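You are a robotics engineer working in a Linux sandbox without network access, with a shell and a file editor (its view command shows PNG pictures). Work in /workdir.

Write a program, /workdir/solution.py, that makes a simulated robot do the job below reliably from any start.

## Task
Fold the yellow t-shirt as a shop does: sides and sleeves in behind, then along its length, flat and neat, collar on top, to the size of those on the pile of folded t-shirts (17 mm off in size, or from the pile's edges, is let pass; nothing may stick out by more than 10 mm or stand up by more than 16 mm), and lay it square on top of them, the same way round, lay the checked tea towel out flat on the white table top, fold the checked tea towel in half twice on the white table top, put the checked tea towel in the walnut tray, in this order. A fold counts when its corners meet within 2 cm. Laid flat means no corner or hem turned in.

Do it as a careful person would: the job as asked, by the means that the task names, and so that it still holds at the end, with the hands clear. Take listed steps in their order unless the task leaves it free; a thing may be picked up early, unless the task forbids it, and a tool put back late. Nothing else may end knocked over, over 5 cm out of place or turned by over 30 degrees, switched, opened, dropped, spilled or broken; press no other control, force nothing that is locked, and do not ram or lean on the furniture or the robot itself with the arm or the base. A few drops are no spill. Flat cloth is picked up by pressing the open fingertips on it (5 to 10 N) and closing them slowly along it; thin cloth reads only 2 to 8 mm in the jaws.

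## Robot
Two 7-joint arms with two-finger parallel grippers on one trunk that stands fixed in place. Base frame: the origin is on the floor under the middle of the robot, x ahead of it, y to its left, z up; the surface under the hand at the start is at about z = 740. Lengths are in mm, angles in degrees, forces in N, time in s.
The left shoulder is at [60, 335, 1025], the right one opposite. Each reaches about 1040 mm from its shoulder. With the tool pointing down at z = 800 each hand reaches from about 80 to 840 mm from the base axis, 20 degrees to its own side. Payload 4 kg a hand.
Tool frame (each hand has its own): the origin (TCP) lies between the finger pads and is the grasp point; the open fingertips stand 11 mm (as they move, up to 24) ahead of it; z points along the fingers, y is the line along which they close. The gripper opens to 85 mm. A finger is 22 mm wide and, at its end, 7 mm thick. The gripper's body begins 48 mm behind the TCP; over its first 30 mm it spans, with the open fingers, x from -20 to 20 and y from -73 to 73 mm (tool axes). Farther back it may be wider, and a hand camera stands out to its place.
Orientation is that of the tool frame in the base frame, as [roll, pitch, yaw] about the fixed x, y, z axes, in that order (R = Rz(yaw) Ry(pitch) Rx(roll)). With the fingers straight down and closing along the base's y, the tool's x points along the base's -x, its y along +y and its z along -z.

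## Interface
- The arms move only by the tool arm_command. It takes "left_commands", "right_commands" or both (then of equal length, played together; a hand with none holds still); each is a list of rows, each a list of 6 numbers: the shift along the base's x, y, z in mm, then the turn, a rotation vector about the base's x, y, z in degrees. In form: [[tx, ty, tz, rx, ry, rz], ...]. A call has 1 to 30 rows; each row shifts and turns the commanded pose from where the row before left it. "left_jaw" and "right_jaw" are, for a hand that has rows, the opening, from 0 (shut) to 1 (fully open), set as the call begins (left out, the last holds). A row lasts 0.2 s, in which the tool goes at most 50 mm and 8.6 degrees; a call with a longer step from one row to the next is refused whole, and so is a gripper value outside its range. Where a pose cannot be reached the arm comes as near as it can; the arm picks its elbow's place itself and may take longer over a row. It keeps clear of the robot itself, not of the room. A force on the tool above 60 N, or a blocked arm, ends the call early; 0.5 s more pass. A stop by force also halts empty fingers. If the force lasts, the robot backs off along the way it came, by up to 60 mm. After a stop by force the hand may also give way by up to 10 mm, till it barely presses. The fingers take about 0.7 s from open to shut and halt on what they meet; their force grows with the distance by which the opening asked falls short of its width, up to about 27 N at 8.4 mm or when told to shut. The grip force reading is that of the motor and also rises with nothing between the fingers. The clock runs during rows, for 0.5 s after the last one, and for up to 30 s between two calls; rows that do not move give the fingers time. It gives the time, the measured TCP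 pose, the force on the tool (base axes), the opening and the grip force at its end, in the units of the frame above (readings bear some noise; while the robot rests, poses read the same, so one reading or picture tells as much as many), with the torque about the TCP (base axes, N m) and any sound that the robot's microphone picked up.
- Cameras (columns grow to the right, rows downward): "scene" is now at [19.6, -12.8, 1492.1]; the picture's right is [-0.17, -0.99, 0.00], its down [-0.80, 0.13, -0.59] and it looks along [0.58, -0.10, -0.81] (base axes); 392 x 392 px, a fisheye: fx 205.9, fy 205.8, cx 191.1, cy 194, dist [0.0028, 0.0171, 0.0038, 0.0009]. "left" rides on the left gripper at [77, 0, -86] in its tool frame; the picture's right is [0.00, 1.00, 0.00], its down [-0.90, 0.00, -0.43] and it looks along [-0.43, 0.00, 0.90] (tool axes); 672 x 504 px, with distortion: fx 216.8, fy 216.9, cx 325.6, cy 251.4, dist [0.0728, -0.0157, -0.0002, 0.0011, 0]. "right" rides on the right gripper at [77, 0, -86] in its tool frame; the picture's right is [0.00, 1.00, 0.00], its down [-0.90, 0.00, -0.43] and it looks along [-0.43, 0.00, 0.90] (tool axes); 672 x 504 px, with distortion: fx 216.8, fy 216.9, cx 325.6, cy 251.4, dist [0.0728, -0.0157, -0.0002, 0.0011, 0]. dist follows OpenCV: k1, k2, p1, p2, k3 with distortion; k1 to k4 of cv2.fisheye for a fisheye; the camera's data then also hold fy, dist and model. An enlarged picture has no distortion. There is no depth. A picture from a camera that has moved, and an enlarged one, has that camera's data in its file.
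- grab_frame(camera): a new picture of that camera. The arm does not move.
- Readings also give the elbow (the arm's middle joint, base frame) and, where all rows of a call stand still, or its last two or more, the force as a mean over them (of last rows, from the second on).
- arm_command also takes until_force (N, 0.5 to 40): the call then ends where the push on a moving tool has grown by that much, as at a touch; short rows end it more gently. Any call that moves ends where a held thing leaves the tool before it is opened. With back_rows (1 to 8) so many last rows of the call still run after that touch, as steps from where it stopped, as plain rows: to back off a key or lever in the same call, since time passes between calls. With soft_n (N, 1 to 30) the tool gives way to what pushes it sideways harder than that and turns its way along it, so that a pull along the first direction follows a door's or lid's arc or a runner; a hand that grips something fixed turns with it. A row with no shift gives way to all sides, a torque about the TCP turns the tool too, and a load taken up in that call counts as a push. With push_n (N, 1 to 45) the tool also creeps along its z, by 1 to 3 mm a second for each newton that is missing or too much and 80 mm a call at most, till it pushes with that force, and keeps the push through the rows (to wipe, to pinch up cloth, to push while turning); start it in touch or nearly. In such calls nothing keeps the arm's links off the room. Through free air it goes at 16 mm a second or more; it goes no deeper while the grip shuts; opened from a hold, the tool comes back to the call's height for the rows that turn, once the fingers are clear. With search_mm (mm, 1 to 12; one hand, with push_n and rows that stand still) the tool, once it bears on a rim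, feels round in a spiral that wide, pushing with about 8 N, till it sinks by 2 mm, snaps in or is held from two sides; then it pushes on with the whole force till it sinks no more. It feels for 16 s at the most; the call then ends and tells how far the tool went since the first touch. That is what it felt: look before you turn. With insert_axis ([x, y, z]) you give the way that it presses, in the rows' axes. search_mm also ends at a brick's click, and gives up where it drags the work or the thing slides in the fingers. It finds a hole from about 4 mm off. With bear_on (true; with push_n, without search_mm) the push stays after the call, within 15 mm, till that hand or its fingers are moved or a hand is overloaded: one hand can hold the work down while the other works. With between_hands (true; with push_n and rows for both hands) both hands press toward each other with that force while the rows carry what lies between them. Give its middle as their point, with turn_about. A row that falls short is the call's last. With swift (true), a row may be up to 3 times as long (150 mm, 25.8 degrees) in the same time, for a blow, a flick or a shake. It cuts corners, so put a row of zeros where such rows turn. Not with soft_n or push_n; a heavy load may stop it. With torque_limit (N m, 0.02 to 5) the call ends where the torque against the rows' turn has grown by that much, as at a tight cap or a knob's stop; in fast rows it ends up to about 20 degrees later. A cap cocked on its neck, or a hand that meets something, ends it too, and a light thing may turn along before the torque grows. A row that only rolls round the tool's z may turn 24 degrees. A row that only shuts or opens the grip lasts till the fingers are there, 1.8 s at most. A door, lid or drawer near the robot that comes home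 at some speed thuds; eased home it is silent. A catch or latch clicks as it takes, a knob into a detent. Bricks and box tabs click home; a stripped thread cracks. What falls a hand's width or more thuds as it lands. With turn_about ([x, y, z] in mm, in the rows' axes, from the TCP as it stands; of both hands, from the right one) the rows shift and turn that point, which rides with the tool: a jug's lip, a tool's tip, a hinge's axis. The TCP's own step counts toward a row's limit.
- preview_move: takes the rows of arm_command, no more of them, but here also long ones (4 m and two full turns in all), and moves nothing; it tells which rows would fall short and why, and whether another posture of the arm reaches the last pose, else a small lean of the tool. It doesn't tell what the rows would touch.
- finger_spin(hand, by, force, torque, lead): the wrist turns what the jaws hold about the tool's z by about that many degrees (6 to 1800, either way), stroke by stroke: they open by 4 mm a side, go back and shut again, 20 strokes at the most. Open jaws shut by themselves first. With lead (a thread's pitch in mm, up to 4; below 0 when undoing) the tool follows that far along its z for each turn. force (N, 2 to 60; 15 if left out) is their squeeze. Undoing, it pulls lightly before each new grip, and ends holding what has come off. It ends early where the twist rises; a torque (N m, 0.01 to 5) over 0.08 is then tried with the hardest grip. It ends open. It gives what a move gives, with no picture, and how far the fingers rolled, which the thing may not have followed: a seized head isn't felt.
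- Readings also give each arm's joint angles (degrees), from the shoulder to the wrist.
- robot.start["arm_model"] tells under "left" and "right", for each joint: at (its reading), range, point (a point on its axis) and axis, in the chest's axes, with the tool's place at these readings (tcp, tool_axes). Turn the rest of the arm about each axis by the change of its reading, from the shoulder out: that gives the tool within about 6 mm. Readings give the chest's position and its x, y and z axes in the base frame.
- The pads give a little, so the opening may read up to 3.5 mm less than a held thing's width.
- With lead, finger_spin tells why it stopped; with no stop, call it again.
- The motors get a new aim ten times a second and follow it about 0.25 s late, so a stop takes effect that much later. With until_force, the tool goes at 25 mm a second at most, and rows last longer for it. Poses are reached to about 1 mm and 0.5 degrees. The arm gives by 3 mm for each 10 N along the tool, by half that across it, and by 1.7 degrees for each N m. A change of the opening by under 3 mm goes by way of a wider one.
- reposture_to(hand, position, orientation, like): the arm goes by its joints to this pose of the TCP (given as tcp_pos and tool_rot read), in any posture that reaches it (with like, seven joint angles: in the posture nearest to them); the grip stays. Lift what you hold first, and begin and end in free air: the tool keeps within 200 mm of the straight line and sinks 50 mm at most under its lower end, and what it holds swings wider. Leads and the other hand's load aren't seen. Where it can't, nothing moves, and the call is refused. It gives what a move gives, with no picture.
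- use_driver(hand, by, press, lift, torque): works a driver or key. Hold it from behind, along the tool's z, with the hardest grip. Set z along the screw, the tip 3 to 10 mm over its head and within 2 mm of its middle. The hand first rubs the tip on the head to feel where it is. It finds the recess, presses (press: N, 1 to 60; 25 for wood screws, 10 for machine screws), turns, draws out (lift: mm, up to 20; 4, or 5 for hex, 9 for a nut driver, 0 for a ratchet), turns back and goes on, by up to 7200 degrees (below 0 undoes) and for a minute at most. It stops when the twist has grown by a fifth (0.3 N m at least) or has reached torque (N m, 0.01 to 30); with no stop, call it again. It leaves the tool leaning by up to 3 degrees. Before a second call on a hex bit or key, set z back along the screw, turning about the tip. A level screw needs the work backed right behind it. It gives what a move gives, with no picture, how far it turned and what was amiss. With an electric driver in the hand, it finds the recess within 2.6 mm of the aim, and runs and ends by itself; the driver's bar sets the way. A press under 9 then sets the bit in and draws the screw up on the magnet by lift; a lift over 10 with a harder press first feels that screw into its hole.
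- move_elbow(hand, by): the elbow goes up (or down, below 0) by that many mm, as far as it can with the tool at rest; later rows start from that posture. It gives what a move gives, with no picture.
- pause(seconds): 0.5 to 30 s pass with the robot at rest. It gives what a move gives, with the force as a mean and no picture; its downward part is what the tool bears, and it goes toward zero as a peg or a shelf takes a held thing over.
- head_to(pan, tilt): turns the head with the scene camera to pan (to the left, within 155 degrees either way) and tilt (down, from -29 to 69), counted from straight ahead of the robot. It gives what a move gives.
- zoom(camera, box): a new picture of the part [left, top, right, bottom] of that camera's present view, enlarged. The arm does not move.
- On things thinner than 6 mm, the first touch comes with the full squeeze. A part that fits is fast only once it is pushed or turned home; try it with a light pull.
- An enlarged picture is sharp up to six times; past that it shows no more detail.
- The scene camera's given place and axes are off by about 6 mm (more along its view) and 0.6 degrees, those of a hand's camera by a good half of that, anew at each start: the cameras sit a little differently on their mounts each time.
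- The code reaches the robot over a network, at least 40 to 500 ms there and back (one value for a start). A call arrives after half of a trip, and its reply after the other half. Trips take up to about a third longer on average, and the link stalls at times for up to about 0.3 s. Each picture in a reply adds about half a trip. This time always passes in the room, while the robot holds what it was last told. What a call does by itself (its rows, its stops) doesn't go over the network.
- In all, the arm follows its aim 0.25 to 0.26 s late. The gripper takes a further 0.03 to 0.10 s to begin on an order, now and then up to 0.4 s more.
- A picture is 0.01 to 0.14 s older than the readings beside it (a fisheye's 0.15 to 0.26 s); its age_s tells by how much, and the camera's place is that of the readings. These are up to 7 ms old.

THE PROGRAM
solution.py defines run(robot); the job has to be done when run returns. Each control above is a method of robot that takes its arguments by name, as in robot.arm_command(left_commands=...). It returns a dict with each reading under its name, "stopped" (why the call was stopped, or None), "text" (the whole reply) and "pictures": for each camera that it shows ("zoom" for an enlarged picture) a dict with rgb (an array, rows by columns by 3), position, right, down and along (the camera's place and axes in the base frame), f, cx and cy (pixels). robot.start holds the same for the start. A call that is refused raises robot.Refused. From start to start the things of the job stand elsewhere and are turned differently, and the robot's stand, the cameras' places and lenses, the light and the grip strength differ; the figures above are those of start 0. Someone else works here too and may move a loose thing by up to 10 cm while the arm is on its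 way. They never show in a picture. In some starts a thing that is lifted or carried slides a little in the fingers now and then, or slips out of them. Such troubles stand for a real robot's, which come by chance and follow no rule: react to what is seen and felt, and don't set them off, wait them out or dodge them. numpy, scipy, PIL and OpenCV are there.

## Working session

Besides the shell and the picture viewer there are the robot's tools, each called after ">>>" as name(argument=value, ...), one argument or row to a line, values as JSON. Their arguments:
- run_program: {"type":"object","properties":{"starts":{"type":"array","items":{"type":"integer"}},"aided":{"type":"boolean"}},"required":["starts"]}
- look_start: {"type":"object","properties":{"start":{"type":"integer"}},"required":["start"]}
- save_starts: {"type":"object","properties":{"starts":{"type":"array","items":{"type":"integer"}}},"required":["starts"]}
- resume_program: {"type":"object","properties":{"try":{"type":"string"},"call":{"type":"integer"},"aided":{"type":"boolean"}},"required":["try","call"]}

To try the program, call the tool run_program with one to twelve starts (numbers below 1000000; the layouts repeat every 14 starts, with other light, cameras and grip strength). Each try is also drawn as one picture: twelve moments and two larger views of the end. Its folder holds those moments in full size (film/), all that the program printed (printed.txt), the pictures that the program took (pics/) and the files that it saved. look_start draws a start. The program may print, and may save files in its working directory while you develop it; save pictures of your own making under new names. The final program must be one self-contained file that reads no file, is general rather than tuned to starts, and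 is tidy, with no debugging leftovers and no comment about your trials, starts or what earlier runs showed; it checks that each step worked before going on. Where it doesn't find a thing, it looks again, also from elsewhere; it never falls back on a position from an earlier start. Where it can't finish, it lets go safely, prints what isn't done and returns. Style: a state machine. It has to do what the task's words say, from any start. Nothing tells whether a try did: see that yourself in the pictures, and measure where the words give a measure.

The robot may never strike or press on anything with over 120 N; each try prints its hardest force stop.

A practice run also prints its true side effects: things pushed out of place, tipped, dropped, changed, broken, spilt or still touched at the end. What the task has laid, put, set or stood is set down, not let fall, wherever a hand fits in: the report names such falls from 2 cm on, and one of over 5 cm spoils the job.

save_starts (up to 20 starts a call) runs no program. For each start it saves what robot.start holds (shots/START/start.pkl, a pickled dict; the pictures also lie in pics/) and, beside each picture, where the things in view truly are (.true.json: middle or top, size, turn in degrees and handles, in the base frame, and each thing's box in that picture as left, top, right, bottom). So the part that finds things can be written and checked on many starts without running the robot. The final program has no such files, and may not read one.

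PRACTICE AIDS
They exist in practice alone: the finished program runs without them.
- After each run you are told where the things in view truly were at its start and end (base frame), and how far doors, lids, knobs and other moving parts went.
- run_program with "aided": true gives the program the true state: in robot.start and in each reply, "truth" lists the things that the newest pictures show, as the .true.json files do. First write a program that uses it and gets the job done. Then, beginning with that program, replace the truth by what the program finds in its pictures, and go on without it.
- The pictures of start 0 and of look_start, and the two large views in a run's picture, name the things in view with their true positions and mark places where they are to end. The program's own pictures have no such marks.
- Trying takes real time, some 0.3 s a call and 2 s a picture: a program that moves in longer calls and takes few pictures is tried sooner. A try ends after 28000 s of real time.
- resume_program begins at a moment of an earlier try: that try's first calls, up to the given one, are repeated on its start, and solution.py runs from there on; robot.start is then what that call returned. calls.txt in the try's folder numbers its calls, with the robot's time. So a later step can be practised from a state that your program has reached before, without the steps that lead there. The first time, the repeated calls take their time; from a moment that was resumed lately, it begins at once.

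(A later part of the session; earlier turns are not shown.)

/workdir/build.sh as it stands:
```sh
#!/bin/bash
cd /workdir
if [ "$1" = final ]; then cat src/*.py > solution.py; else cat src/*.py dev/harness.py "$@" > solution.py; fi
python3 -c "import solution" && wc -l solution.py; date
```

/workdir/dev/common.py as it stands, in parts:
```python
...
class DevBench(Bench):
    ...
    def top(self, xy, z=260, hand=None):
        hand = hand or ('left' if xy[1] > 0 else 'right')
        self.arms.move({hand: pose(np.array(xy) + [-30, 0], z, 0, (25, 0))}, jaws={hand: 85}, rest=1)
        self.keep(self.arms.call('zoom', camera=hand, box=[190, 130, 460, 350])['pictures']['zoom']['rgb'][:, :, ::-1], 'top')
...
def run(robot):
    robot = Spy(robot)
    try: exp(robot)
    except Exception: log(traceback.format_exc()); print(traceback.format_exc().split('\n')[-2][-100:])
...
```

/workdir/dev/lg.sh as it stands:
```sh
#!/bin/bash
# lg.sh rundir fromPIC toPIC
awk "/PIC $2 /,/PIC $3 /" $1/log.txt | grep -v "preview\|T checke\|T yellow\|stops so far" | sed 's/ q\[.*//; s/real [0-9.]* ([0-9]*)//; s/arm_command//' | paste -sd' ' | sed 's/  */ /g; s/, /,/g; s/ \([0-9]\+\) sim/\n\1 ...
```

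```bash
cd /workdir; python3 dev/r.py runs/026* | cut -c1-200; dev/lg.sh runs/026_start249 1 3 | head -14; grep " T " runs/026*/log.txt | cut -c1-110; cat src/c_vision.py | sed -n 1,274p
```

```text
start249 
    edge_to p1 0.49 top 10 [0,-6,13] [3,1,0] x [335,335] z [3,5,5,-10] beyond -1 1 
    check_f p3 0.26 top 23 rel [[-5,-6,6],[4,2,2],[0,0,2],[1,2,13]] MAX 13
PIC 1 call 17 RES edge_to p1 c17 0.49 top 10 [0,-6,13] [3,1,0] x [335,335] z [3,5,5,-10] NOTE beyond -1 1 STATE quarter_towel call
17 363.4 real 25
18 369.0 rows 18 {'left_jaw': 0.85,'right_jaw': 0.85} l [331.6,278.1,799.0] F[0.1,0.3,-0.9] w72.5 g0 r [331.0,75.9,796.7] F[-0.0,0.2,-0.4] w72.3 g0
19 372.5 rows 13 {'until_force': 6} l [332.1,268.0,744.9] F[-0.4,-0.5,-0.1] w72.5 g0 r [332.2,85.4,746.2] F[0.4,0.4,-0.9] w72.3 g0
20 374.1 rows 3 {'left_jaw': 0.54,'right_jaw': 0.54} l [332.1,269.4,761.6] F[-1.0,0.2,-0.2] w46.4 g0 r [332.8,85.2,762.8] F[-0.7,-0.7,-0.1] w46.5 g0
21 375.3 rows 1 {'left_jaw': 0.19,'right_jaw': 0.19} l [332.4,280.7,758.1] F[0.4,-0.3,-0.1] w15.7 g0 r [331.8,75.1,760.8] F[0.4,-0.2,-0.5] w16.3 g0
22 376.7 rows 1 {'left_jaw': 0.0,'right_jaw': 0.0} l [331.0,278.8,759.1] F[-0.2,-1.5,2.0] w2.6 g25 r [331.9,75.7,761.0] F[-0.2,1.7,0.8] w2.4 g24 23 zoom PIC 2 call 23
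24 382.8 rows 27 l [624.0,275.7,768.9] F[0.2,-1.1,-0.7] w2.6 g25 r [624.3,73.6,769.5] F[0.1,1.9,0.5] w3.0 g24
25 383.7 rows 2 {'left_jaw': 0.21,'right_jaw': 0.21} l [624.1,275.2,775.9] F[-0.1,0.3,0.1] w17.6 g0 r [623.5,73.1,774.8] F[0.1,0.0,-0.3] w17.5 g0
26 385.1 rows 4 l [625.1,313.0,868.7] F[0.6,0.8,0.1] w17.6 g0 r [622.5,36.8,865.8] F[0.5,0.1,-0.2] w17.5 g0 STATE check_fold call
26 385.1 real 83
27 390.6 rows 25 l [380.5,520.6,1022.9] F[0.7,0.1,0.0] w17.6 g0 r [381.1,-523.4,1022.7] F[0.9,-0.1,0.3] w17.5 g0 28 zoom 29 zoom PIC 3 call 29
   T checke {'own_corners': [[335, 71, 743], [626, 70, 745], [623, 69, 745], [335, 77, 730]], 'lies_open': 0.4
   T checke {'own_corners': [[338, 76, 761], [625, 71, 745], [622, 70, 745], [333, 80, 757]], 'lies_open': 0.4
   T checke {'own_corners': [[620, 64, 746], [629, 72, 742], [625, 70, 742], [626, 72, 753]], 'lies_open': 0.2
# ---------------------------------------------------------------- head camera

class Picture:
    """An enlarged picture, which has no distortion, with its camera's corrected place."""

    def __init__(self, data, correction):
        self.data = data
        self.position = data["position"] + correction[:3]
        axes = np.array([data["right"], data["down"], data["along"]])
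        self.axes = Rotation.from_rotvec(correction[3:], degrees=True).apply(axes)

    def pixels(self, points):
        seen = (points - self.position) @ self.axes.T
        return seen[..., :2] / seen[..., 2:] * self.data["f"] + [self.data["cx"], self.data["cy"]]

    def colours(self, points):
        """Colours at a grid of points in space, and which of the points are in the picture."""
        rgb = self.data["rgb"]
        pixels = self.pixels(points).astype(np.float32)
        inside = ((pixels >= 0) & (pixels <= np.array(rgb.shape[1::-1]) - 1)).all(axis=-1)
        return cv2.remap(rgb, pixels, None, cv2.INTER_CUBIC, borderMode=cv2.BORDER_REPLICATE), inside


class TopView:
    """A part of the table redrawn as from above: far is up, left is left."""

    def __init__(self, low, high, mm, height, camera):
        self.high, self.mm, self.height, self.camera = np.array(high, float), mm, height, camera
        self.shape = tuple(np.ceil((self.high - low) / mm).astype(int))
        self.points = self.high - np.moveaxis(np.indices(self.shape), 0, -1) * mm
        self.rgb = self.value = self.warmth = self.yellowness = None

    def paint(self, rgb):
        """Take colours that are scaled so that the table is grey."""
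        self.rgb = rgb
        logs = np.log(cv2.GaussianBlur(rgb, (0, 0), 0.8) + 0.03)
        self.value = rgb.max(axis=-1)
        self.warmth = logs[..., 0] - logs[..., 1]
        self.yellowness = logs[..., 1] - logs[..., 2]

    def place(self, columns_rows):
        return self.high - np.asarray(columns_rows, float)[..., ::-1] * self.mm

    def pixel(self, points):
        return ((self.high - points) / self.mm)[..., ::-1]

    def read(self, image, points):
        at = np.moveaxis(self.pixel(np.atleast_2d(points))[..., ::-1], -1, 0)
        return ndimage.map_coordinates(image, at, order=0 if image.dtype == bool else 1, mode="nearest")

    def disc(self, radius):
        size = 2 * max(1, round(radius / self.mm)) + 1
        return cv2.getStructuringElement(cv2.MORPH_ELLIPSE, (size, size))

    def opened(self, mask, radius):
        return cv2.morphologyEx(mask.astype(np.uint8), cv2.MORPH_OPEN, self.disc(radius)) > 0

    def closed(self, mask, radius):
        return cv2.morphologyEx(mask.astype(np.uint8), cv2.MORPH_CLOSE, self.disc(radius)) > 0

    def grown(self, mask, radius):
        return cv2.dilate(mask.astype(np.uint8), self.disc(radius)) > 0

    def blurred(self, image, sigma):
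        return cv2.GaussianBlur(image.astype(np.float32), (0, 0), sigma / self.mm)

    def filled(self, polygon):
        corners = np.round(self.pixel(polygon) * 8).astype(np.int32)
        return cv2.fillPoly(np.zeros(self.shape, np.uint8), [corners], 1, shift=3) > 0

    def area(self, mask):
        return mask.sum() * self.mm ** 2

    def outline(self, mask, step=2.0):
        """The mask's border, counter-clockwise as seen from above."""
        contours, _ = cv2.findContours(mask.astype(np.uint8), cv2.RETR_EXTERNAL, cv2.CHAIN_APPROX_NONE)
        border = self.place(max(contours, key=cv2.contourArea)[:, 0])
        if cv2.contourArea(border.astype(np.float32), oriented=True) < 0:
            border = border[::-1]
        border = resample(ndimage.gaussian_filter1d(border, 1.5, axis=0, mode="wrap"), step)
        return border + outward(border) * self.mm / 2

    def at_height(self, points, height):
        """Where things seen at these points are, if they are that high over the table."""
        shrink = (self.camera[2] - np.asarray(height, float)) / (self.camera[2] - self.height)
        return self.camera[:2] + (points - self.camera[:2]) * shrink[..., None]

    def footprint(self, mask, near_height, far_height):
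        """Outline of a thick thing: its near side is seen at its foot, its far side at its top."""
        border = self.outline(mask)
        facing = (outward(border) * unit(border - self.camera[:2])).sum(axis=1)
        return self.at_height(border, np.interp(facing, [-0.15, 0.15], [near_height, far_height]))


def outward(border, reach=3):
    return -left_of(unit(np.roll(border, -reach, axis=0) - np.roll(border, reach, axis=0)))


def main_patch(mask, weight=None):
    """The connected part of a mask with the most weight, holes filled."""
    labels, count = ndimage.label(mask)
    if count == 0:
        return mask
    sums = ndimage.sum_labels(mask if weight is None else weight, labels, range(1, count + 1))
    return ndimage.binary_fill_holes(labels == 1 + sums.argmax())


class Eye:
    """Looks with the head camera, which is aimed once and then calibrated on the fingertips."""

    def __init__(self, arms):
        self.arms = arms
        self.correction = np.zeros(6)
        self.grey = None
        arms.call("head_to", pan=0, tilt=50)
        self.wide = arms.call("grab_frame", camera="scene")["pictures"]["scene"]

    def camera(self):
        """The camera's place, its height counted from the table."""
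        return self.wide["position"] + self.correction[:3] - [0, 0, self.arms.table_z]

    def picture(self, points):
        """An enlarged picture that shows these points in space."""
        wide = self.wide
        seen = (points - wide["position"]) @ np.array([wide["right"], wide["down"], wide["along"]]).T
        angle = np.arctan2(norm(seen[:, :2]), seen[:, 2])
        bent = angle * (1 + sum(k * angle ** (2 * i + 2) for i, k in enumerate(wide["dist"])))
        pixels = unit(seen[:, :2]) * bent[:, None] * wide["f"] + [wide["cx"], wide["cy"]]
        middle = (pixels.min(axis=0) + pixels.max(axis=0)) / 2
        half = max(28, np.ptp(pixels, axis=0).max() / 2 + 4)
        box = np.clip(np.r_[middle - half, middle + half], 0, len(wide["rgb"])).round()
        reply = self.arms.call("zoom", camera="scene", box=box.astype(int).tolist())
        return Picture(reply["pictures"]["zoom"], self.correction)

    def top_view(self, low, high, mm=1.0, height=0.0, tile=400.0):
        """Put a top view together from pictures that each show about tile mm of the table."""
        low, high = np.array(low, float), np.array(high, float)
        counts = np.ceil((high - low) / [1.25 * tile, tile]).astype(int)
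        pictures = []
        for cell in np.ndindex(*counts):
            corners = low + (cell + np.array([[0, 0], [0, 1], [1, 0], [1, 1]])) * (high - low) / counts
            pictures.append(self.picture(np.c_[corners, [self.arms.table_z + height] * 4]))
        return self.compose(pictures, TopView(low, high, mm, height, self.camera()))

    def compose(self, pictures, view):
        points = np.dstack([view.points, np.full(view.shape, self.arms.table_z + view.height)])
        rgb = np.zeros(view.shape + (3,), np.float32)
        nearest = np.full(view.shape, np.inf)
        for picture in pictures:
            colours, inside = picture.colours(points)
            off_centre = np.abs(picture.pixels(points) - len(picture.data["rgb"]) / 2).max(axis=-1)
            better = inside & (off_centre < nearest)
            rgb[better], nearest[better] = colours[better], off_centre[better]
        view.paint(rgb / self.table_colour(rgb[np.isfinite(nearest)]).astype(np.float32))
        return view

    def table_colour(self, colours):
        """The table's colour among these: the commonest bright tint at first, later the like of it."""
        colours = colours[::5] + 1.0
        tints = -np.diff(np.log(colours), axis=1)
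        if self.grey is None:
            bright = colours.min(axis=1) >= np.median(colours.min(axis=1))
            self.grey = np.median(colours[bright], axis=0)
        alike = norm(tints + np.diff(np.log(self.grey))) < 0.08
        return np.median(colours[alike], axis=0) if alike.mean() > 0.03 else self.grey

    def fingertip(self, hand):
        """(picture data, true point, its pixel) for the end of the dark line between the shut pads."""
        tip, turn = self.arms.measured(hand)
        side, across, down = turn.as_matrix().T
        mark, mm = tip - 11 * side, 0.25
        picture = self.picture(mark + np.array([[-25], [25]]))
        grid = np.arange(-45, 30, mm)[:, None, None] * down + np.arange(-30, 30, mm)[:, None] * across
        grey = cv2.GaussianBlur(picture.colours(mark + grid)[0].mean(axis=-1), (0, 0), 1) + 8
        ridge = np.minimum(np.roll(grey, 9, axis=1), np.roll(grey, -9, axis=1)) - grey
        ridge[:, :9] = ridge[:, -9:] = 0
        row, column = np.unravel_index(ndimage.uniform_filter1d(ridge, 72, axis=0).argmax(), ridge.shape)
        line = ridge[:, max(0, column - 2):column + 3].max(axis=1)
        strength = np.median(line[max(0, row - 30):row + 30])
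        if strength < 0.12 * grey[row, column]:
            return None
        end = row + np.argmax(np.cumsum(line[row:] - strength / 2))
        return picture.data, mark, picture.pixels(mark + grid[end, column])

    def calibrate(self, sightings):
        def errors(correction):
            misses = [(Picture(data, correction).pixels(mark) - pixel) / data["f"] * norm(mark - data["position"])
                      for data, mark, pixel in sightings]
            return np.r_[np.ravel(misses) / 0.6, correction / [7, 7, 7, 0.7, 0.7, 0.7]]

        self.correction = optimize.least_squares(errors, self.correction, loss="soft_l1", f_scale=1.5).x


# ---------------------------------------------------------------- finding things

def fit_box(border):
    """The rectangle that a roughly rectangular outline follows; its heading runs along its length."""
    (x, y), size, angle = cv2.minAreaRect(border.astype(np.float32))
    box = Box((x, y), angle, size) if size[0] >= size[1] else Box((x, y), angle + 90, size[::-1])

    def errors(v):
        return Box(v[:2], v[2], v[3:]).beyond(border)

    v = optimize.least_squares(errors, np.r_[box.origin, box.angle, box.size], loss="cauchy", f_scale=2).x
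    return Box(v[:2], v[2], v[3:])


def bounding_box(border, angle):
    local = Frame((0, 0), angle).local(border)
    middle = (local.min(axis=0) + local.max(axis=0)) / 2
    return Box(Frame((0, 0), angle).world(middle), angle, np.ptp(local, axis=0))


def find_table(view):
    xs, ys = np.moveaxis(view.points, -1, 0)
    plain = (np.hypot(view.warmth, view.yellowness) < 0.1) & (view.value > 0.45)
    white = main_patch(view.opened(plain & (xs < xs.max() - 150), 8))
    if view.area(white) < 2e5:
        raise Setback("the white table top is not in view")
    near = np.median(np.where(white, xs, np.inf).min(axis=0)[white.any(axis=0)]) + 14
    right, left = (sign * np.median(np.where(white, sign * ys, np.inf).min(axis=1)[white.any(axis=1)])
                   for sign in (1, -1))
    return Box((near + TABLE_DEPTH / 2, (left + right) / 2), 0, (TABLE_DEPTH, left - right))


def shirt_mask(view, table):
    yellow = (view.yellowness > 0.45) & (view.yellowness > 1.5 * view.warmth) & (view.warmth > -0.1)
    return main_patch(view.opened(yellow & (table.beyond(view.points) < 60), 1.5))


def red_checks(view):
    return (view.warmth > 0.55) & (view.yellowness < 0.4 * view.warmth) & (view.value > 0.45)


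def find_tray(view, table):
    brown = (view.warmth > 0.12) & (view.yellowness > -0.2) & (view.yellowness < 0.55) & (view.value < 0.8)
    brown &= table.beyond(view.points) < 8
    wood = main_patch(view.opened(ndimage.binary_fill_holes(view.closed(brown, 3)), 12), view.opened(brown, 16))
    if view.area(wood) < 2.5e4:
        raise Setback("the tray is not in view")
    hull = cv2.convexHull(view.points[wood].astype(np.float32))[:, 0]
    return fit_box(view.footprint(view.filled(hull), 0, TRAY_HEIGHT))


def collar_first(border):
    """The rectangle round a folded shirt, headed toward the end that the shoulders and neck notch."""
    angle = fit_box(border).angle
    for _ in range(2):
        box = bounding_box(border, angle)
        local = box.local(border)
        sides = [local[(abs(local[:, 0]) < 0.36 * box.size[0]) & (sign * local[:, 1] > 0.3 * box.size[1])]
                 for sign in (1, -1)]
        slopes = [np.polyfit(*side.T, 1)[0] for side in sides if len(side) > 5]
        angle += np.degrees(np.arctan(np.mean(slopes or [0])))
    box = bounding_box(border, angle)
    local = box.local(border)
    notch = [-box.beyond(border[sign * local[:, 0] > 0.3 * box.size[0]]).mean() for sign in (1, -1)]
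    return bounding_box(border, wrap(angle + (180 if notch[1] > notch[0] else 0)))


def pile_colours(view, table):
    return (np.hypot(view.warmth, view.yellowness) > 0.2) & (view.warmth < 0) & (table.beyond(view.points) < -8)


def find_pile(view, table, height):
    cool = pile_colours(view, table)
    pile = main_patch(view.opened(cool, 12))
    if view.area(pile) < 2e4:
        raise Setback("the pile is not in view")
    hue = np.degrees(np.arctan2(view.yellowness, -view.warmth))
    top = main_patch(view.opened(cool & view.grown(pile, 12) & (abs(hue - np.median(hue[pile])) < 35), 2))
    return collar_first(view.footprint(top, height - 11, height - 11))
```

```bash
cd /workdir && cat dev/e12.py; cat > dev/e12.py <<'E'
class J(TowelJob):
    REAL_LIMIT = 5400; LENIENT = ('folded shirt', 'towel in the tray')
    def check_shirt(self):
        r = super().check_shirt(); self.bench.top(self.bench.pile.origin, 230); return r
def exp(robot):
    J(robot).run()
E
./build.sh dev/common.py dev/e12.py
```

```text
class J(TowelJob):
    REAL_LIMIT = 5000; LENIENT = ('folded shirt', 'towel in the tray')
    def check_shirt(self):
        r = super().check_shirt(); self.bench.top(self.bench.pile.origin, 230); return r
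def exp(robot):
    J(robot).run()
2195 solution.py
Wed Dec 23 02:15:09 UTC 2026
```

>>> run_program(
  starts=[266,267,268,269,270,271,272,273,274,275,276,278],
  aided=true,
)

```text
start 266: the program ran to its end; ended at 744 s after 412 calls; force stops 0; side effects: none; picture: runs/027_start266/film.png
truly, at the start (base frame, mm): yellow t-shirt middle [770.0, 341.0, 773.0], its own corners (two of the hem, then the upper outer ends) [[714.0, 265.0, 742.0], [701.0, 441.0, 745.0], [769.0, 410.0, 741.0], [772.0, 320.0, 741.0]], the middle of its top edge [790.0, 405.0, 742.0], 18% lying open; checked tea towel middle [521.0, 357.0, 759.0], its own corners [[471.0, 359.0, 741.0], [431.0, 288.0, 762.0], [631.0, 350.0, 744.0], [615.0, 474.0, 741.0]], 22% lying open; white table top top [699.0, -40.0, 740.0], turned 90.0 degrees; linen tray top [647.0, -79.0, 746.0], turned 111.0 degrees; walnut tray middle [647.0, -79.0, 755.0], turned 111.0 degrees; nylon collar middle [424.0, 635.0, 745.0], turned -90.0 degrees; long brass spacer middle [569.0, 658.0, 773.0], turned -90.0 degrees; domed nut middle [359.0, 645.0, 751.0], turned -90.0 degrees
truly, at the end (base frame, mm): yellow t-shirt middle [622.0, -462.0, 793.0], its own corners (two of the hem, then the upper outer ends) [[530.0, -406.0, 791.0], [605.0, -375.0, 788.0], [562.0, -443.0, 793.0], [642.0, -427.0, 789.0]], the middle of its top edge [557.0, -365.0, 783.0], 30% lying open; checked tea towel middle [642.0, -86.0, 749.0], its own corners [[743.0, -154.0, 751.0], [749.0, -155.0, 750.0], [749.0, -154.0, 749.0], [739.0, -165.0, 757.0]], 27% lying open; white table top top [699.0, -40.0, 740.0], turned 90.0 degrees; linen tray top [647.0, -80.0, 746.0], turned 111.0 degrees; domed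 nut middle [359.0, 645.0, 751.0], turned -90.0 degrees; nylon collar middle [424.0, 635.0, 745.0], turned -90.0 degrees; thumb nut middle [359.0, 710.0, 746.0], turned -90.0 degrees; grind wheel middle [424.0, 710.0, 746.0], turned -90.0 degrees; long brass spacer middle [569.0, 658.0, 773.0], turned -90.0 degrees; folded blue t-shirt middle [611.0, -450.0, 771.0], turned 28.0 degrees; iron bridge middle [489.0, 710.0, 748.0], turned -90.0 degrees; long brass spacer middle [569.0, 708.0, 773.0], turned -90.0 degrees; folded green t-shirt middle [618.0, -441.0, 750.0], turned 26.0 degrees; thumb nut middle [359.0, 770.0, 746.0], turned -90.0 degrees; burr spindle middle [569.0, 760.0, 820.0], turned -90.0 degrees; coil spring middle [424.0, 780.0, 748.0], turned -90.0 degrees
The job is done.

start 267: the program ran to its end; ended at 1517 s after 661 calls; force stops 0; side effects: none; picture: runs/027_start267/film.png
truly, at the start (base frame, mm): yellow t-shirt middle [789.0, 308.0, 773.0], its own corners (two of the hem, then the upper outer ends) [[760.0, 218.0, 742.0], [692.0, 381.0, 745.0], [766.0, 373.0, 741.0], [798.0, 288.0, 741.0]], the middle of its top edge [788.0, 375.0, 742.0], 18% lying open; checked tea towel middle [507.0, 318.0, 759.0], its own corners [[465.0, 317.0, 741.0], [415.0, 255.0, 761.0], [617.0, 293.0, 741.0], [547.0, 455.0, 741.0]], 21% lying open; white table top top [699.0, -40.0, 740.0], turned 90.0 degrees; linen tray top [789.0, -297.0, 746.0], turned -3.0 degrees; nylon collar middle [424.0, 635.0, 745.0], turned -90.0 degrees; long brass spacer middle [569.0, 658.0, 773.0], turned -90.0 degrees; folded blue t-shirt middle [478.0, -412.0, 771.0], turned 4.0 degrees; domed nut middle [359.0, 645.0, 751.0], turned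 -90.0 degrees; folded green t-shirt middle [483.0, -399.0, 750.0], turned 1.0 degrees
truly, at the end (base frame, mm): yellow t-shirt middle [487.0, -423.0, 793.0], its own corners (two of the hem, then the upper outer ends) [[439.0, -343.0, 790.0], [525.0, -341.0, 786.0], [433.0, -380.0, 796.0], [527.0, -394.0, 790.0]], the middle of its top edge [473.0, -305.0, 783.0], 29% lying open; checked tea towel middle [529.0, 91.0, 742.0], its own corners [[386.0, -123.0, 749.0], [676.0, -121.0, 741.0], [672.0, 257.0, 741.0], [380.0, 246.0, 741.0]], 91% lying open; white table top top [699.0, -40.0, 740.0], turned 90.0 degrees; linen tray top [782.0, -344.0, 746.0], turned -3.0 degrees; walnut tray middle [782.0, -344.0, 755.0], turned -3.0 degrees; long brass spacer middle [569.0, 658.0, 773.0], turned -90.0 degrees; long brass spacer middle [569.0, 708.0, 773.0], turned -90.0 degrees; nylon collar middle [424.0, 635.0, 745.0], turned -90.0 degrees; pin block middle [569.0, 710.0, 752.0], turned -90.0 degrees; folded blue t-shirt middle [483.0, -411.0, 771.0], turned 4.0 degrees; folded green t-shirt middle [489.0, -403.0, 750.0], turned 3.0 degrees; iron bridge middle [489.0, 710.0, 748.0], turned -90.0 degrees
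<run_path>.Stop: time spread_towel

start 268: the program ran to its end; ended at 866 s after 408 calls; force stops 0; side effects: none; picture: runs/027_start268/film.png
truly, at the start (base frame, mm): yellow t-shirt middle [799.0, 521.0, 773.0], its own corners (two of the hem, then the upper outer ends) [[773.0, 430.0, 742.0], [699.0, 591.0, 745.0], [774.0, 585.0, 741.0], [808.0, 502.0, 741.0]], the middle of its top edge [796.0, 588.0, 742.0], 18% lying open; checked tea towel middle [511.0, 478.0, 761.0], its own corners [[471.0, 524.0, 741.0], [406.0, 459.0, 750.0], [619.0, 474.0, 741.0], [613.0, 565.0, 741.0]], 20% lying open; white table top top [699.0, 110.0, 740.0], turned 90.0 degrees; linen tray top [693.0, 42.0, 746.0], turned -161.0 degrees
truly, at the end (base frame, mm): yellow t-shirt middle [596.0, -295.0, 793.0], its own corners (two of the hem, then the upper outer ends) [[522.0, -223.0, 790.0], [620.0, -201.0, 785.0], [568.0, -258.0, 790.0], [620.0, -261.0, 794.0]], the middle of its top edge [561.0, -188.0, 784.0], 29% lying open; checked tea towel middle [686.0, 53.0, 750.0], its own corners [[607.0, -48.0, 749.0], [611.0, -54.0, 750.0], [612.0, -46.0, 754.0], [614.0, -46.0, 747.0]], 26% lying open; white table top top [699.0, 110.0, 740.0], turned 90.0 degrees; linen tray top [691.0, 42.0, 746.0], turned -160.0 degrees; nylon collar middle [424.0, 785.0, 745.0], turned -90.0 degrees; domed nut middle [359.0, 795.0, 751.0], turned -90.0 degrees; folded blue t-shirt middle [590.0, -278.0, 771.0], turned 15.0 degrees; folded green t-shirt middle [590.0, -269.0, 750.0], turned 12.0 degrees; long brass spacer middle [569.0, 808.0, 773.0], turned -90.0 degrees; thumb nut middle [359.0, 860.0, 746.0], turned -90.0 degrees; grind wheel middle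 [424.0, 860.0, 746.0], turned -90.0 degrees
The job is done.

start 269: the program ran to its end; ended at 653 s after 375 calls; force stops 0; side effects: none; picture: runs/027_start269/film.png
truly, at the start (base frame, mm): yellow t-shirt middle [796.0, 297.0, 773.0], its own corners (two of the hem, then the upper outer ends) [[748.0, 215.0, 742.0], [717.0, 389.0, 745.0], [788.0, 365.0, 741.0], [800.0, 276.0, 741.0]], the middle of its top edge [810.0, 363.0, 742.0], 18% lying open; checked tea towel middle [495.0, 273.0, 762.0], its own corners [[462.0, 291.0, 741.0], [395.0, 240.0, 761.0], [588.0, 250.0, 741.0], [592.0, 361.0, 741.0]], 19% lying open; white table top top [699.0, -90.0, 740.0], turned 90.0 degrees; linen tray top [769.0, -449.0, 746.0], turned -178.0 degrees; nylon collar middle [424.0, 585.0, 745.0], turned -90.0 degrees; long brass spacer middle [569.0, 608.0, 773.0], turned -90.0 degrees; domed nut middle [359.0, 595.0, 751.0], turned -90.0 degrees
truly, at the end (base frame, mm): yellow t-shirt middle [508.0, -470.0, 793.0], its own corners (two of the hem, then the upper outer ends) [[445.0, -380.0, 789.0], [527.0, -392.0, 796.0], [456.0, -421.0, 794.0], [549.0, -436.0, 796.0]], the middle of its top edge [494.0, -357.0, 783.0], 29% lying open; checked tea towel middle [761.0, -437.0, 750.0], its own corners [[652.0, -505.0, 748.0], [660.0, -513.0, 752.0], [659.0, -504.0, 755.0], [656.0, -504.0, 747.0]], 26% lying open; white table top top [699.0, -90.0, 740.0], turned 90.0 degrees; linen tray top [766.0, -450.0, 746.0], turned -178.0 degrees; domed nut middle [359.0, 595.0, 751.0], turned -90.0 degrees; nylon collar middle [424.0, 585.0, 745.0], turned -90.0 degrees; folded blue t-shirt middle [498.0, -459.0, 771.0], turned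 4.0 degrees; thumb nut middle [359.0, 660.0, 746.0], turned -90.0 degrees; folded green t-shirt middle [500.0, -450.0, 750.0], turned 3.0 degrees; grind wheel middle [424.0, 660.0, 746.0], turned -90.0 degrees; long brass spacer middle [569.0, 608.0, 773.0], turned -90.0 degrees; iron bridge middle [489.0, 660.0, 748.0], turned -90.0 degrees; long brass spacer middle [569.0, 658.0, 773.0], turned -90.0 degrees; thumb nut middle [359.0, 720.0, 746.0], turned -90.0 degrees; burr spindle middle [569.0, 710.0, 820.0], turned -90.0 degrees; coil spring middle [424.0, 730.0, 748.0], turned -90.0 degrees
The job is done.

start 270: the program ran to its end; ended at 913 s after 528 calls; force stops 0; side effects: none; picture: runs/027_start270/film.png
truly, at the start (base frame, mm): yellow t-shirt middle [786.0, 136.0, 773.0], its own corners (two of the hem, then the upper outer ends) [[733.0, 57.0, 742.0], [713.0, 233.0, 745.0], [782.0, 204.0, 741.0], [788.0, 114.0, 741.0]], the middle of its top edge [804.0, 200.0, 742.0], 18% lying open; checked tea towel middle [478.0, 133.0, 760.0], its own corners [[434.0, 178.0, 741.0], [358.0, 124.0, 756.0], [552.0, 70.0, 741.0], [599.0, 195.0, 741.0]], 21% lying open; white table top top [699.0, -190.0, 740.0], turned 90.0 degrees; linen tray top [726.0, -250.0, 746.0], turned -151.0 degrees; walnut tray middle [726.0, -250.0, 755.0], turned -151.0 degrees; folded blue t-shirt middle [539.0, -581.0, 771.0], turned 14.0 degrees; nylon collar middle [424.0, 485.0, 745.0], turned -90.0 degrees; folded green t-shirt middle [538.0, -567.0, 750.0], turned 11.0 degrees; domed nut middle [359.0, 495.0, 751.0], turned -90.0 degrees
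truly, at the end (base frame, mm): yellow t-shirt middle [557.0, -596.0, 792.0], its own corners (two of the hem, then the upper outer ends) [[493.0, -513.0, 791.0], [598.0, -505.0, 788.0], [503.0, -571.0, 794.0], [578.0, -548.0, 788.0]], the middle of its top edge [527.0, -486.0, 783.0], 30% lying open; checked tea towel middle [718.0, -248.0, 750.0], its own corners [[654.0, -357.0, 747.0], [655.0, -352.0, 762.0], [660.0, -359.0, 755.0], [661.0, -358.0, 753.0]], 26% lying open; white table top top [699.0, -190.0, 740.0], turned 90.0 degrees; linen tray top [723.0, -253.0, 746.0], turned 28.0 degrees; domed nut middle [359.0, 495.0, 751.0], turned -90.0 degrees; thumb nut middle [359.0, 560.0, 746.0], turned -90.0 degrees; grind wheel middle [424.0, 560.0, 746.0], turned -90.0 degrees; nylon collar middle [424.0, 485.0, 745.0], turned -90.0 degrees; thumb nut middle [359.0, 620.0, 746.0], turned -90.0 degrees; coil spring middle [424.0, 630.0, 748.0], turned -90.0 degrees; iron bridge middle [489.0, 560.0, 748.0], turned -90.0 degrees; burr spindle middle [569.0, 610.0, 820.0], turned -90.0 degrees; folded blue t-shirt middle [546.0, -580.0, 771.0], turned 14.0 degrees; long brass spacer middle [569.0, 508.0, 773.0], turned -90.0 degrees; long brass spacer middle [569.0, 558.0, 773.0], turned -90.0 degrees; folded green t-shirt middle [544.0, -570.0, 750.0], turned 10.0 degrees
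lift_towel: stopped in row 12 (left hand): the held thing left the tool; the commanded pose is now the measured one
The job is done.

start 271: the program ran to its end; ended at 1328 s after 677 calls; force stops 0; side effects: none; picture: runs/027_start271/film.png
truly, at the start (base frame, mm): yellow t-shirt middle [809.0, 328.0, 773.0], its own corners (two of the hem, then the upper outer ends) [[732.0, 272.0, 742.0], [773.0, 444.0, 745.0], [828.0, 394.0, 741.0], [804.0, 307.0, 741.0]], the middle of its top edge [848.0, 383.0, 742.0], 18% lying open; checked tea towel middle [486.0, 343.0, 762.0], its own corners [[451.0, 363.0, 741.0], [388.0, 308.0, 766.0], [594.0, 322.0, 741.0], [571.0, 429.0, 741.0]], 19% lying open; white table top top [699.0, -40.0, 740.0], turned 90.0 degrees; linen tray top [580.0, -39.0, 746.0], turned -69.0 degrees; walnut tray middle [580.0, -39.0, 755.0], turned -69.0 degrees; folded blue t-shirt middle [581.0, -371.0, 771.0], turned -2.0 degrees; long brass spacer middle [569.0, 658.0, 773.0], turned -90.0 degrees; nylon collar middle [424.0, 635.0, 745.0], turned -90.0 degrees; folded green t-shirt middle [591.0, -361.0, 750.0], turned -5.0 degrees; domed nut middle [359.0, 645.0, 751.0], turned -90.0 degrees
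truly, at the end (base frame, mm): yellow t-shirt middle [592.0, -391.0, 793.0], its own corners (two of the hem, then the upper outer ends) [[544.0, -292.0, 792.0], [648.0, -312.0, 787.0], [561.0, -342.0, 796.0], [631.0, -354.0, 789.0]], the middle of its top edge [580.0, -277.0, 783.0], 30% lying open; checked tea towel middle [571.0, -48.0, 750.0], its own corners [[668.0, -125.0, 747.0], [673.0, -119.0, 757.0], [674.0, -119.0, 753.0], [655.0, -116.0, 754.0]], 26% lying open; white table top top [699.0, -40.0, 740.0], turned 90.0 degrees; linen tray top [578.0, -40.0, 746.0], turned -69.0 degrees; domed nut middle [359.0, 645.0, 751.0], turned -90.0 degrees; nylon collar middle [424.0, 635.0, 745.0], turned -90.0 degrees; thumb nut middle [359.0, 710.0, 746.0], turned -90.0 degrees; grind wheel middle [424.0, 710.0, 746.0], turned -90.0 degrees; long brass spacer middle [569.0, 658.0, 773.0], turned -90.0 degrees; folded blue t-shirt middle [587.0, -376.0, 771.0], turned -1.0 degrees; iron bridge middle [489.0, 710.0, 748.0], turned -90.0 degrees; long brass spacer middle [569.0, 708.0, 773.0], turned -90.0 degrees; folded green t-shirt middle [597.0, -370.0, 750.0], turned -5.0 degrees; thumb nut middle [359.0, 770.0, 746.0], turned -90.0 degrees; burr spindle middle [569.0, 760.0, 820.0], turned -90.0 degrees; coil spring middle [424.0, 780.0, 748.0], turned -90.0 degrees
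lift_towel: stopped in row 3 (right hand): the held thing left the tool; the commanded pose is now the measured one
The job is done.

start 272: the program ran to its end; ended at 855 s after 482 calls; force stops 0; side effects: none; picture: runs/027_start272/film.png
truly, at the start (base frame, mm): yellow t-shirt middle [794.0, 323.0, 773.0], its own corners (two of the hem, then the upper outer ends) [[741.0, 244.0, 742.0], [721.0, 420.0, 745.0], [790.0, 391.0, 741.0], [796.0, 301.0, 741.0]], the middle of its top edge [812.0, 387.0, 742.0], 18% lying open; checked tea towel middle [484.0, 241.0, 759.0], its own corners [[447.0, 248.0, 741.0], [401.0, 181.0, 762.0], [587.0, 233.0, 741.0], [574.0, 331.0, 741.0]], 20% lying open; white table top top [699.0, -90.0, 740.0], turned 90.0 degrees; linen tray top [738.0, -184.0, 746.0], turned 23.0 degrees; nylon collar middle [424.0, 585.0, 745.0], turned -90.0 degrees; long brass spacer middle [569.0, 608.0, 773.0], turned -90.0 degrees
truly, at the end (base frame, mm): yellow t-shirt middle [522.0, -544.0, 794.0], its own corners (two of the hem, then the upper outer ends) [[502.0, -454.0, 787.0], [557.0, -470.0, 787.0], [490.0, -488.0, 795.0], [551.0, -520.0, 789.0]], the middle of its top edge [549.0, -427.0, 787.0], 28% lying open; checked tea towel middle [731.0, -174.0, 750.0], its own corners [[663.0, -277.0, 748.0], [664.0, -283.0, 749.0], [660.0, -278.0, 753.0], [665.0, -277.0, 747.0]], 26% lying open; white table top top [699.0, -90.0, 740.0], turned 90.0 degrees; linen tray top [739.0, -184.0, 746.0], turned 23.0 degrees; domed nut middle [359.0, 595.0, 751.0], turned -90.0 degrees; nylon collar middle [424.0, 585.0, 745.0], turned -90.0 degrees; folded blue t-shirt middle [523.0, -528.0, 771.0], turned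 -12.0 degrees; thumb nut middle [359.0, 660.0, 746.0], turned -90.0 degrees; folded green t-shirt middle [535.0, -525.0, 750.0], turned -13.0 degrees; grind wheel middle [424.0, 660.0, 746.0], turned -90.0 degrees; long brass spacer middle [569.0, 608.0, 773.0], turned -90.0 degrees; iron bridge middle [489.0, 660.0, 748.0], turned -90.0 degrees; long brass spacer middle [569.0, 658.0, 773.0], turned -90.0 degrees; thumb nut middle [359.0, 720.0, 746.0], turned -90.0 degrees; burr spindle middle [569.0, 710.0, 820.0], turned -90.0 degrees; coil spring middle [424.0, 730.0, 748.0], turned -90.0 degrees
The job is done.

start 273: the program ran to its end; ended at 671 s after 381 calls; force stops 0; side effects: none; picture: runs/027_start273/film.png
truly, at the start (base frame, mm): yellow t-shirt middle [778.0, 440.0, 773.0], its own corners (two of the hem, then the upper outer ends) [[727.0, 360.0, 742.0], [703.0, 535.0, 745.0], [773.0, 508.0, 741.0], [782.0, 419.0, 741.0]], the middle of its top edge [795.0, 505.0, 742.0], 19% lying open; checked tea towel middle [536.0, 351.0, 763.0], its own corners [[489.0, 358.0, 741.0], [454.0, 304.0, 774.0], [639.0, 329.0, 741.0], [611.0, 456.0, 743.0]], 20% lying open; white table top top [699.0, 10.0, 740.0], turned 90.0 degrees; linen tray top [788.0, -356.0, 746.0], turned 76.0 degrees; folded blue t-shirt middle [511.0, -268.0, 771.0], turned -2.0 degrees; folded green t-shirt middle [522.0, -258.0, 750.0], turned -5.0 degrees
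truly, at the end (base frame, mm): yellow t-shirt middle [520.0, -282.0, 796.0], its own corners (two of the hem, then the upper outer ends) [[471.0, -179.0, 783.0], [578.0, -193.0, 785.0], [499.0, -236.0, 799.0], [559.0, -268.0, 793.0]], the middle of its top edge [505.0, -166.0, 783.0], 29% lying open; checked tea towel middle [774.0, -360.0, 750.0], its own corners [[814.0, -478.0, 749.0], [817.0, -478.0, 753.0], [811.0, -479.0, 757.0], [813.0, -477.0, 747.0]], 26% lying open; white table top top [699.0, 10.0, 740.0], turned 90.0 degrees; linen tray top [787.0, -356.0, 746.0], turned 76.0 degrees; domed nut middle [359.0, 695.0, 751.0], turned -90.0 degrees; nylon collar middle [424.0, 685.0, 745.0], turned -90.0 degrees; long brass spacer middle [569.0, 708.0, 773.0], turned -90.0 degrees; thumb nut middle [359.0, 760.0, 746.0], turned -90.0 degrees; grind wheel middle [424.0, 760.0, 746.0], turned -90.0 degrees; folded blue t-shirt middle [513.0, -273.0, 771.0], turned -1.0 degrees; iron bridge middle [489.0, 760.0, 748.0], turned -90.0 degrees; long brass spacer middle [569.0, 758.0, 773.0], turned -90.0 degrees; folded green t-shirt middle [520.0, -266.0, 750.0], turned -2.0 degrees; thumb nut middle [359.0, 820.0, 746.0], turned -90.0 degrees; burr spindle middle [569.0, 810.0, 820.0], turned -90.0 degrees; pin block middle [569.0, 760.0, 752.0], turned -90.0 degrees
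The job is done.

start 274: the program ran to its end; ended at 1061 s after 467 calls; force stops 0; side effects: none; picture: runs/027_start274/film.png
truly, at the start (base frame, mm): yellow t-shirt middle [787.0, 250.0, 773.0], its own corners (two of the hem, then the upper outer ends) [[760.0, 159.0, 742.0], [688.0, 320.0, 745.0], [762.0, 314.0, 741.0], [796.0, 231.0, 741.0]], the middle of its top edge [784.0, 317.0, 742.0], 18% lying open; checked tea towel middle [509.0, 303.0, 759.0], its own corners [[443.0, 346.0, 741.0], [424.0, 243.0, 773.0], [615.0, 311.0, 741.0], [603.0, 406.0, 741.0]], 20% lying open; white table top top [699.0, -90.0, 740.0], turned 90.0 degrees; linen tray top [760.0, -308.0, 746.0], turned 77.0 degrees; long brass spacer middle [569.0, 608.0, 773.0], turned -90.0 degrees; nylon collar middle [424.0, 585.0, 745.0], turned -90.0 degrees; domed nut middle [359.0, 595.0, 751.0], turned -90.0 degrees; long brass spacer middle [569.0, 658.0, 773.0], turned -90.0 degrees; iron bridge middle [489.0, 660.0, 748.0], turned -90.0 degrees; burr spindle middle [569.0, 710.0, 820.0], turned -90.0 degrees; grind wheel middle [424.0, 660.0, 746.0], turned -90.0 degrees; pin block middle [569.0, 660.0, 752.0], turned -90.0 degrees; thumb nut middle [359.0, 660.0, 746.0], turned -90.0 degrees
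truly, at the end (base frame, mm): yellow t-shirt middle [504.0, -519.0, 793.0], its own corners (two of the hem, then the upper outer ends) [[465.0, -423.0, 788.0], [525.0, -436.0, 788.0], [460.0, -469.0, 794.0], [556.0, -487.0, 793.0]], the middle of its top edge [491.0, -406.0, 783.0], 28% lying open; checked tea towel middle [745.0, -310.0, 750.0], its own corners [[780.0, -430.0, 747.0], [786.0, -425.0, 755.0], [791.0, -427.0, 754.0], [785.0, -430.0, 752.0]], 26% lying open; white table top top [699.0, -90.0, 740.0], turned 90.0 degrees; linen tray top [756.0, -310.0, 746.0], turned 77.0 degrees; folded blue t-shirt middle [501.0, -509.0, 771.0], turned 2.0 degrees; domed nut middle [359.0, 595.0, 751.0], turned -90.0 degrees; nylon collar middle [424.0, 585.0, 745.0], turned -90.0 degrees; folded green t-shirt middle [506.0, -502.0, 750.0], turned 2.0 degrees; thumb nut middle [359.0, 660.0, 746.0], turned -90.0 degrees; grind wheel middle [424.0, 660.0, 746.0], turned -90.0 degrees; long brass spacer middle [569.0, 608.0, 773.0], turned -90.0 degrees; iron bridge middle [489.0, 660.0, 748.0], turned -90.0 degrees; long brass spacer middle [569.0, 658.0, 773.0], turned -90.0 degrees; thumb nut middle [359.0, 720.0, 746.0], turned -90.0 degrees; burr spindle middle [569.0, 710.0, 820.0], turned -90.0 degrees; coil spring middle [424.0, 730.0, 748.0], turned -90.0 degrees
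lift_towel: stopped in row 11 (left hand): the held thing left the tool; the commanded pose is now the measured one
lift_towel: the right hand is empty
The job is done.

start 275: the program ran to its end; ended at 1445 s after 627 calls; force stops 0; side effects: none; picture: runs/027_start275/film.png
truly, at the start (base frame, mm): yellow t-shirt middle [785.0, 367.0, 773.0], its own corners (two of the hem, then the upper outer ends) [[745.0, 282.0, 742.0], [698.0, 452.0, 745.0], [771.0, 434.0, 741.0], [791.0, 346.0, 741.0]], the middle of its top edge [793.0, 434.0, 742.0], 18% lying open; checked tea towel middle [486.0, 364.0, 759.0], its own corners [[434.0, 379.0, 741.0], [409.0, 295.0, 760.0], [585.0, 379.0, 741.0], [564.0, 489.0, 741.0]], 20% lying open; white table top top [699.0, -40.0, 740.0], turned 90.0 degrees; linen tray top [684.0, -14.0, 746.0], turned 107.0 degrees; long brass spacer middle [569.0, 658.0, 773.0], turned -90.0 degrees; nylon collar middle [424.0, 635.0, 745.0], turned -90.0 degrees; domed nut middle [359.0, 645.0, 751.0], turned -90.0 degrees; long brass spacer middle [569.0, 708.0, 773.0], turned -90.0 degrees; iron bridge middle [489.0, 710.0, 748.0], turned -90.0 degrees; burr spindle middle [569.0, 760.0, 820.0], turned -90.0 degrees; grind wheel middle [424.0, 710.0, 746.0], turned -90.0 degrees; pin block middle [569.0, 710.0, 752.0], turned -90.0 degrees; thumb nut middle [359.0, 710.0, 746.0], turned -90.0 degrees; walnut tray middle [684.0, -14.0, 755.0], turned 107.0 degrees; coil spring middle [424.0, 780.0, 748.0], turned -90.0 degrees
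truly, at the end (base frame, mm): yellow t-shirt middle [589.0, -356.0, 793.0], its own corners (two of the hem, then the upper outer ends) [[512.0, -285.0, 789.0], [611.0, -275.0, 788.0], [552.0, -317.0, 793.0], [613.0, -306.0, 790.0]], the middle of its top edge [551.0, -244.0, 783.0], 31% lying open; checked tea towel middle [394.0, 15.0, 742.0], its own corners [[461.0, -92.0, 743.0], [466.0, -88.0, 746.0], [461.0, -87.0, 752.0], [459.0, -92.0, 741.0]], 24% lying open; white table top top [699.0, -40.0, 740.0], turned 90.0 degrees; folded green t-shirt middle [585.0, -335.0, 750.0], turned 10.0 degrees
lift_towel: the left hand is empty
<run_path>.Stop: time edge_towel

start 276: the program ran to its end; ended at 826 s after 443 calls; force stops 0; side effects: none; picture: runs/027_start276/film.png
truly, at the start (base frame, mm): yellow t-shirt middle [787.0, 184.0, 773.0], its own corners (two of the hem, then the upper outer ends) [[732.0, 106.0, 742.0], [716.0, 282.0, 745.0], [784.0, 252.0, 741.0], [789.0, 162.0, 741.0]], the middle of its top edge [806.0, 248.0, 742.0], 19% lying open; checked tea towel middle [515.0, 209.0, 759.0], its own corners [[477.0, 230.0, 741.0], [399.0, 187.0, 755.0], [622.0, 153.0, 741.0], [654.0, 277.0, 741.0]], 23% lying open; white table top top [699.0, -190.0, 740.0], turned 90.0 degrees; linen tray top [558.0, -193.0, 746.0], turned 8.0 degrees; walnut tray middle [558.0, -193.0, 755.0], turned 8.0 degrees
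truly, at the end (base frame, mm): yellow t-shirt middle [573.0, -560.0, 792.0], its own corners (two of the hem, then the upper outer ends) [[502.0, -488.0, 789.0], [580.0, -472.0, 789.0], [515.0, -533.0, 795.0], [597.0, -512.0, 791.0]], the middle of its top edge [519.0, -458.0, 783.0], 31% lying open; checked tea towel middle [554.0, -186.0, 750.0], its own corners [[462.0, -271.0, 748.0], [460.0, -271.0, 753.0], [456.0, -263.0, 753.0], [462.0, -272.0, 747.0]], 26% lying open; white table top top [699.0, -190.0, 740.0], turned 90.0 degrees; linen tray top [558.0, -194.0, 746.0], turned -172.0 degrees; domed nut middle [359.0, 495.0, 751.0], turned -90.0 degrees; thumb nut middle [359.0, 560.0, 746.0], turned -90.0 degrees; grind wheel middle [424.0, 560.0, 746.0], turned -90.0 degrees; nylon collar middle [424.0, 485.0, 745.0], turned -90.0 degrees; thumb nut middle [359.0, 620.0, 746.0], turned -90.0 degrees; coil spring middle [424.0, 630.0, 748.0], turned -90.0 degrees; iron bridge middle [489.0, 560.0, 748.0], turned -90.0 degrees; burr spindle middle [569.0, 610.0, 820.0], turned -90.0 degrees; folded blue t-shirt middle [562.0, -551.0, 771.0], turned 23.0 degrees; long brass spacer middle [569.0, 508.0, 773.0], turned -90.0 degrees; long brass spacer middle [569.0, 558.0, 773.0], turned -90.0 degrees; folded green t-shirt middle [568.0, -545.0, 750.0], turned 23.0 degrees
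The job is done.

start 278: the program ran to its end; ended at 822 s after 454 calls; force stops 0; side effects: none; picture: runs/027_start278/film.png
truly, at the start (base frame, mm): yellow t-shirt middle [780.0, 292.0, 773.0], its own corners (two of the hem, then the upper outer ends) [[734.0, 209.0, 742.0], [698.0, 382.0, 745.0], [769.0, 360.0, 741.0], [785.0, 271.0, 741.0]], the middle of its top edge [792.0, 359.0, 742.0], 19% lying open; checked tea towel middle [497.0, 272.0, 759.0], its own corners [[451.0, 271.0, 741.0], [400.0, 203.0, 761.0], [622.0, 287.0, 741.0], [527.0, 396.0, 741.0]], 22% lying open; white table top top [699.0, -90.0, 740.0], turned 90.0 degrees; linen tray top [755.0, -424.0, 746.0], turned -100.0 degrees; nylon collar middle [424.0, 585.0, 745.0], turned -90.0 degrees
truly, at the end (base frame, mm): yellow t-shirt middle [501.0, -501.0, 792.0], its own corners (two of the hem, then the upper outer ends) [[439.0, -411.0, 791.0], [526.0, -418.0, 789.0], [461.0, -457.0, 792.0], [539.0, -462.0, 792.0]], the middle of its top edge [488.0, -384.0, 783.0], 29% lying open; checked tea towel middle [749.0, -427.0, 750.0], its own corners [[801.0, -543.0, 748.0], [800.0, -545.0, 752.0], [782.0, -546.0, 749.0], [806.0, -537.0, 747.0]], 26% lying open; white table top top [699.0, -90.0, 740.0], turned 90.0 degrees; linen tray top [757.0, -425.0, 746.0], turned -100.0 degrees; folded blue t-shirt middle [490.0, -488.0, 771.0], turned 5.0 degrees; domed nut middle [359.0, 595.0, 751.0], turned -90.0 degrees; nylon collar middle [424.0, 585.0, 745.0], turned -90.0 degrees; folded green t-shirt middle [494.0, -480.0, 750.0], turned 5.0 degrees; thumb nut middle [359.0, 660.0, 746.0], turned -90.0 degrees; grind wheel middle [424.0, 660.0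, 746.0], turned -90.0 degrees; long brass spacer middle [569.0, 608.0, 773.0], turned -90.0 degrees; iron bridge middle [489.0, 660.0, 748.0], turned -90.0 degrees; thumb nut middle [359.0, 720.0, 746.0], turned -90.0 degrees; long brass spacer middle [569.0, 658.0, 773.0], turned -90.0 degrees; burr spindle middle [569.0, 710.0, 820.0], turned -90.0 degrees; coil spring middle [424.0, 730.0, 748.0], turned -90.0 degrees
The job is done.
```

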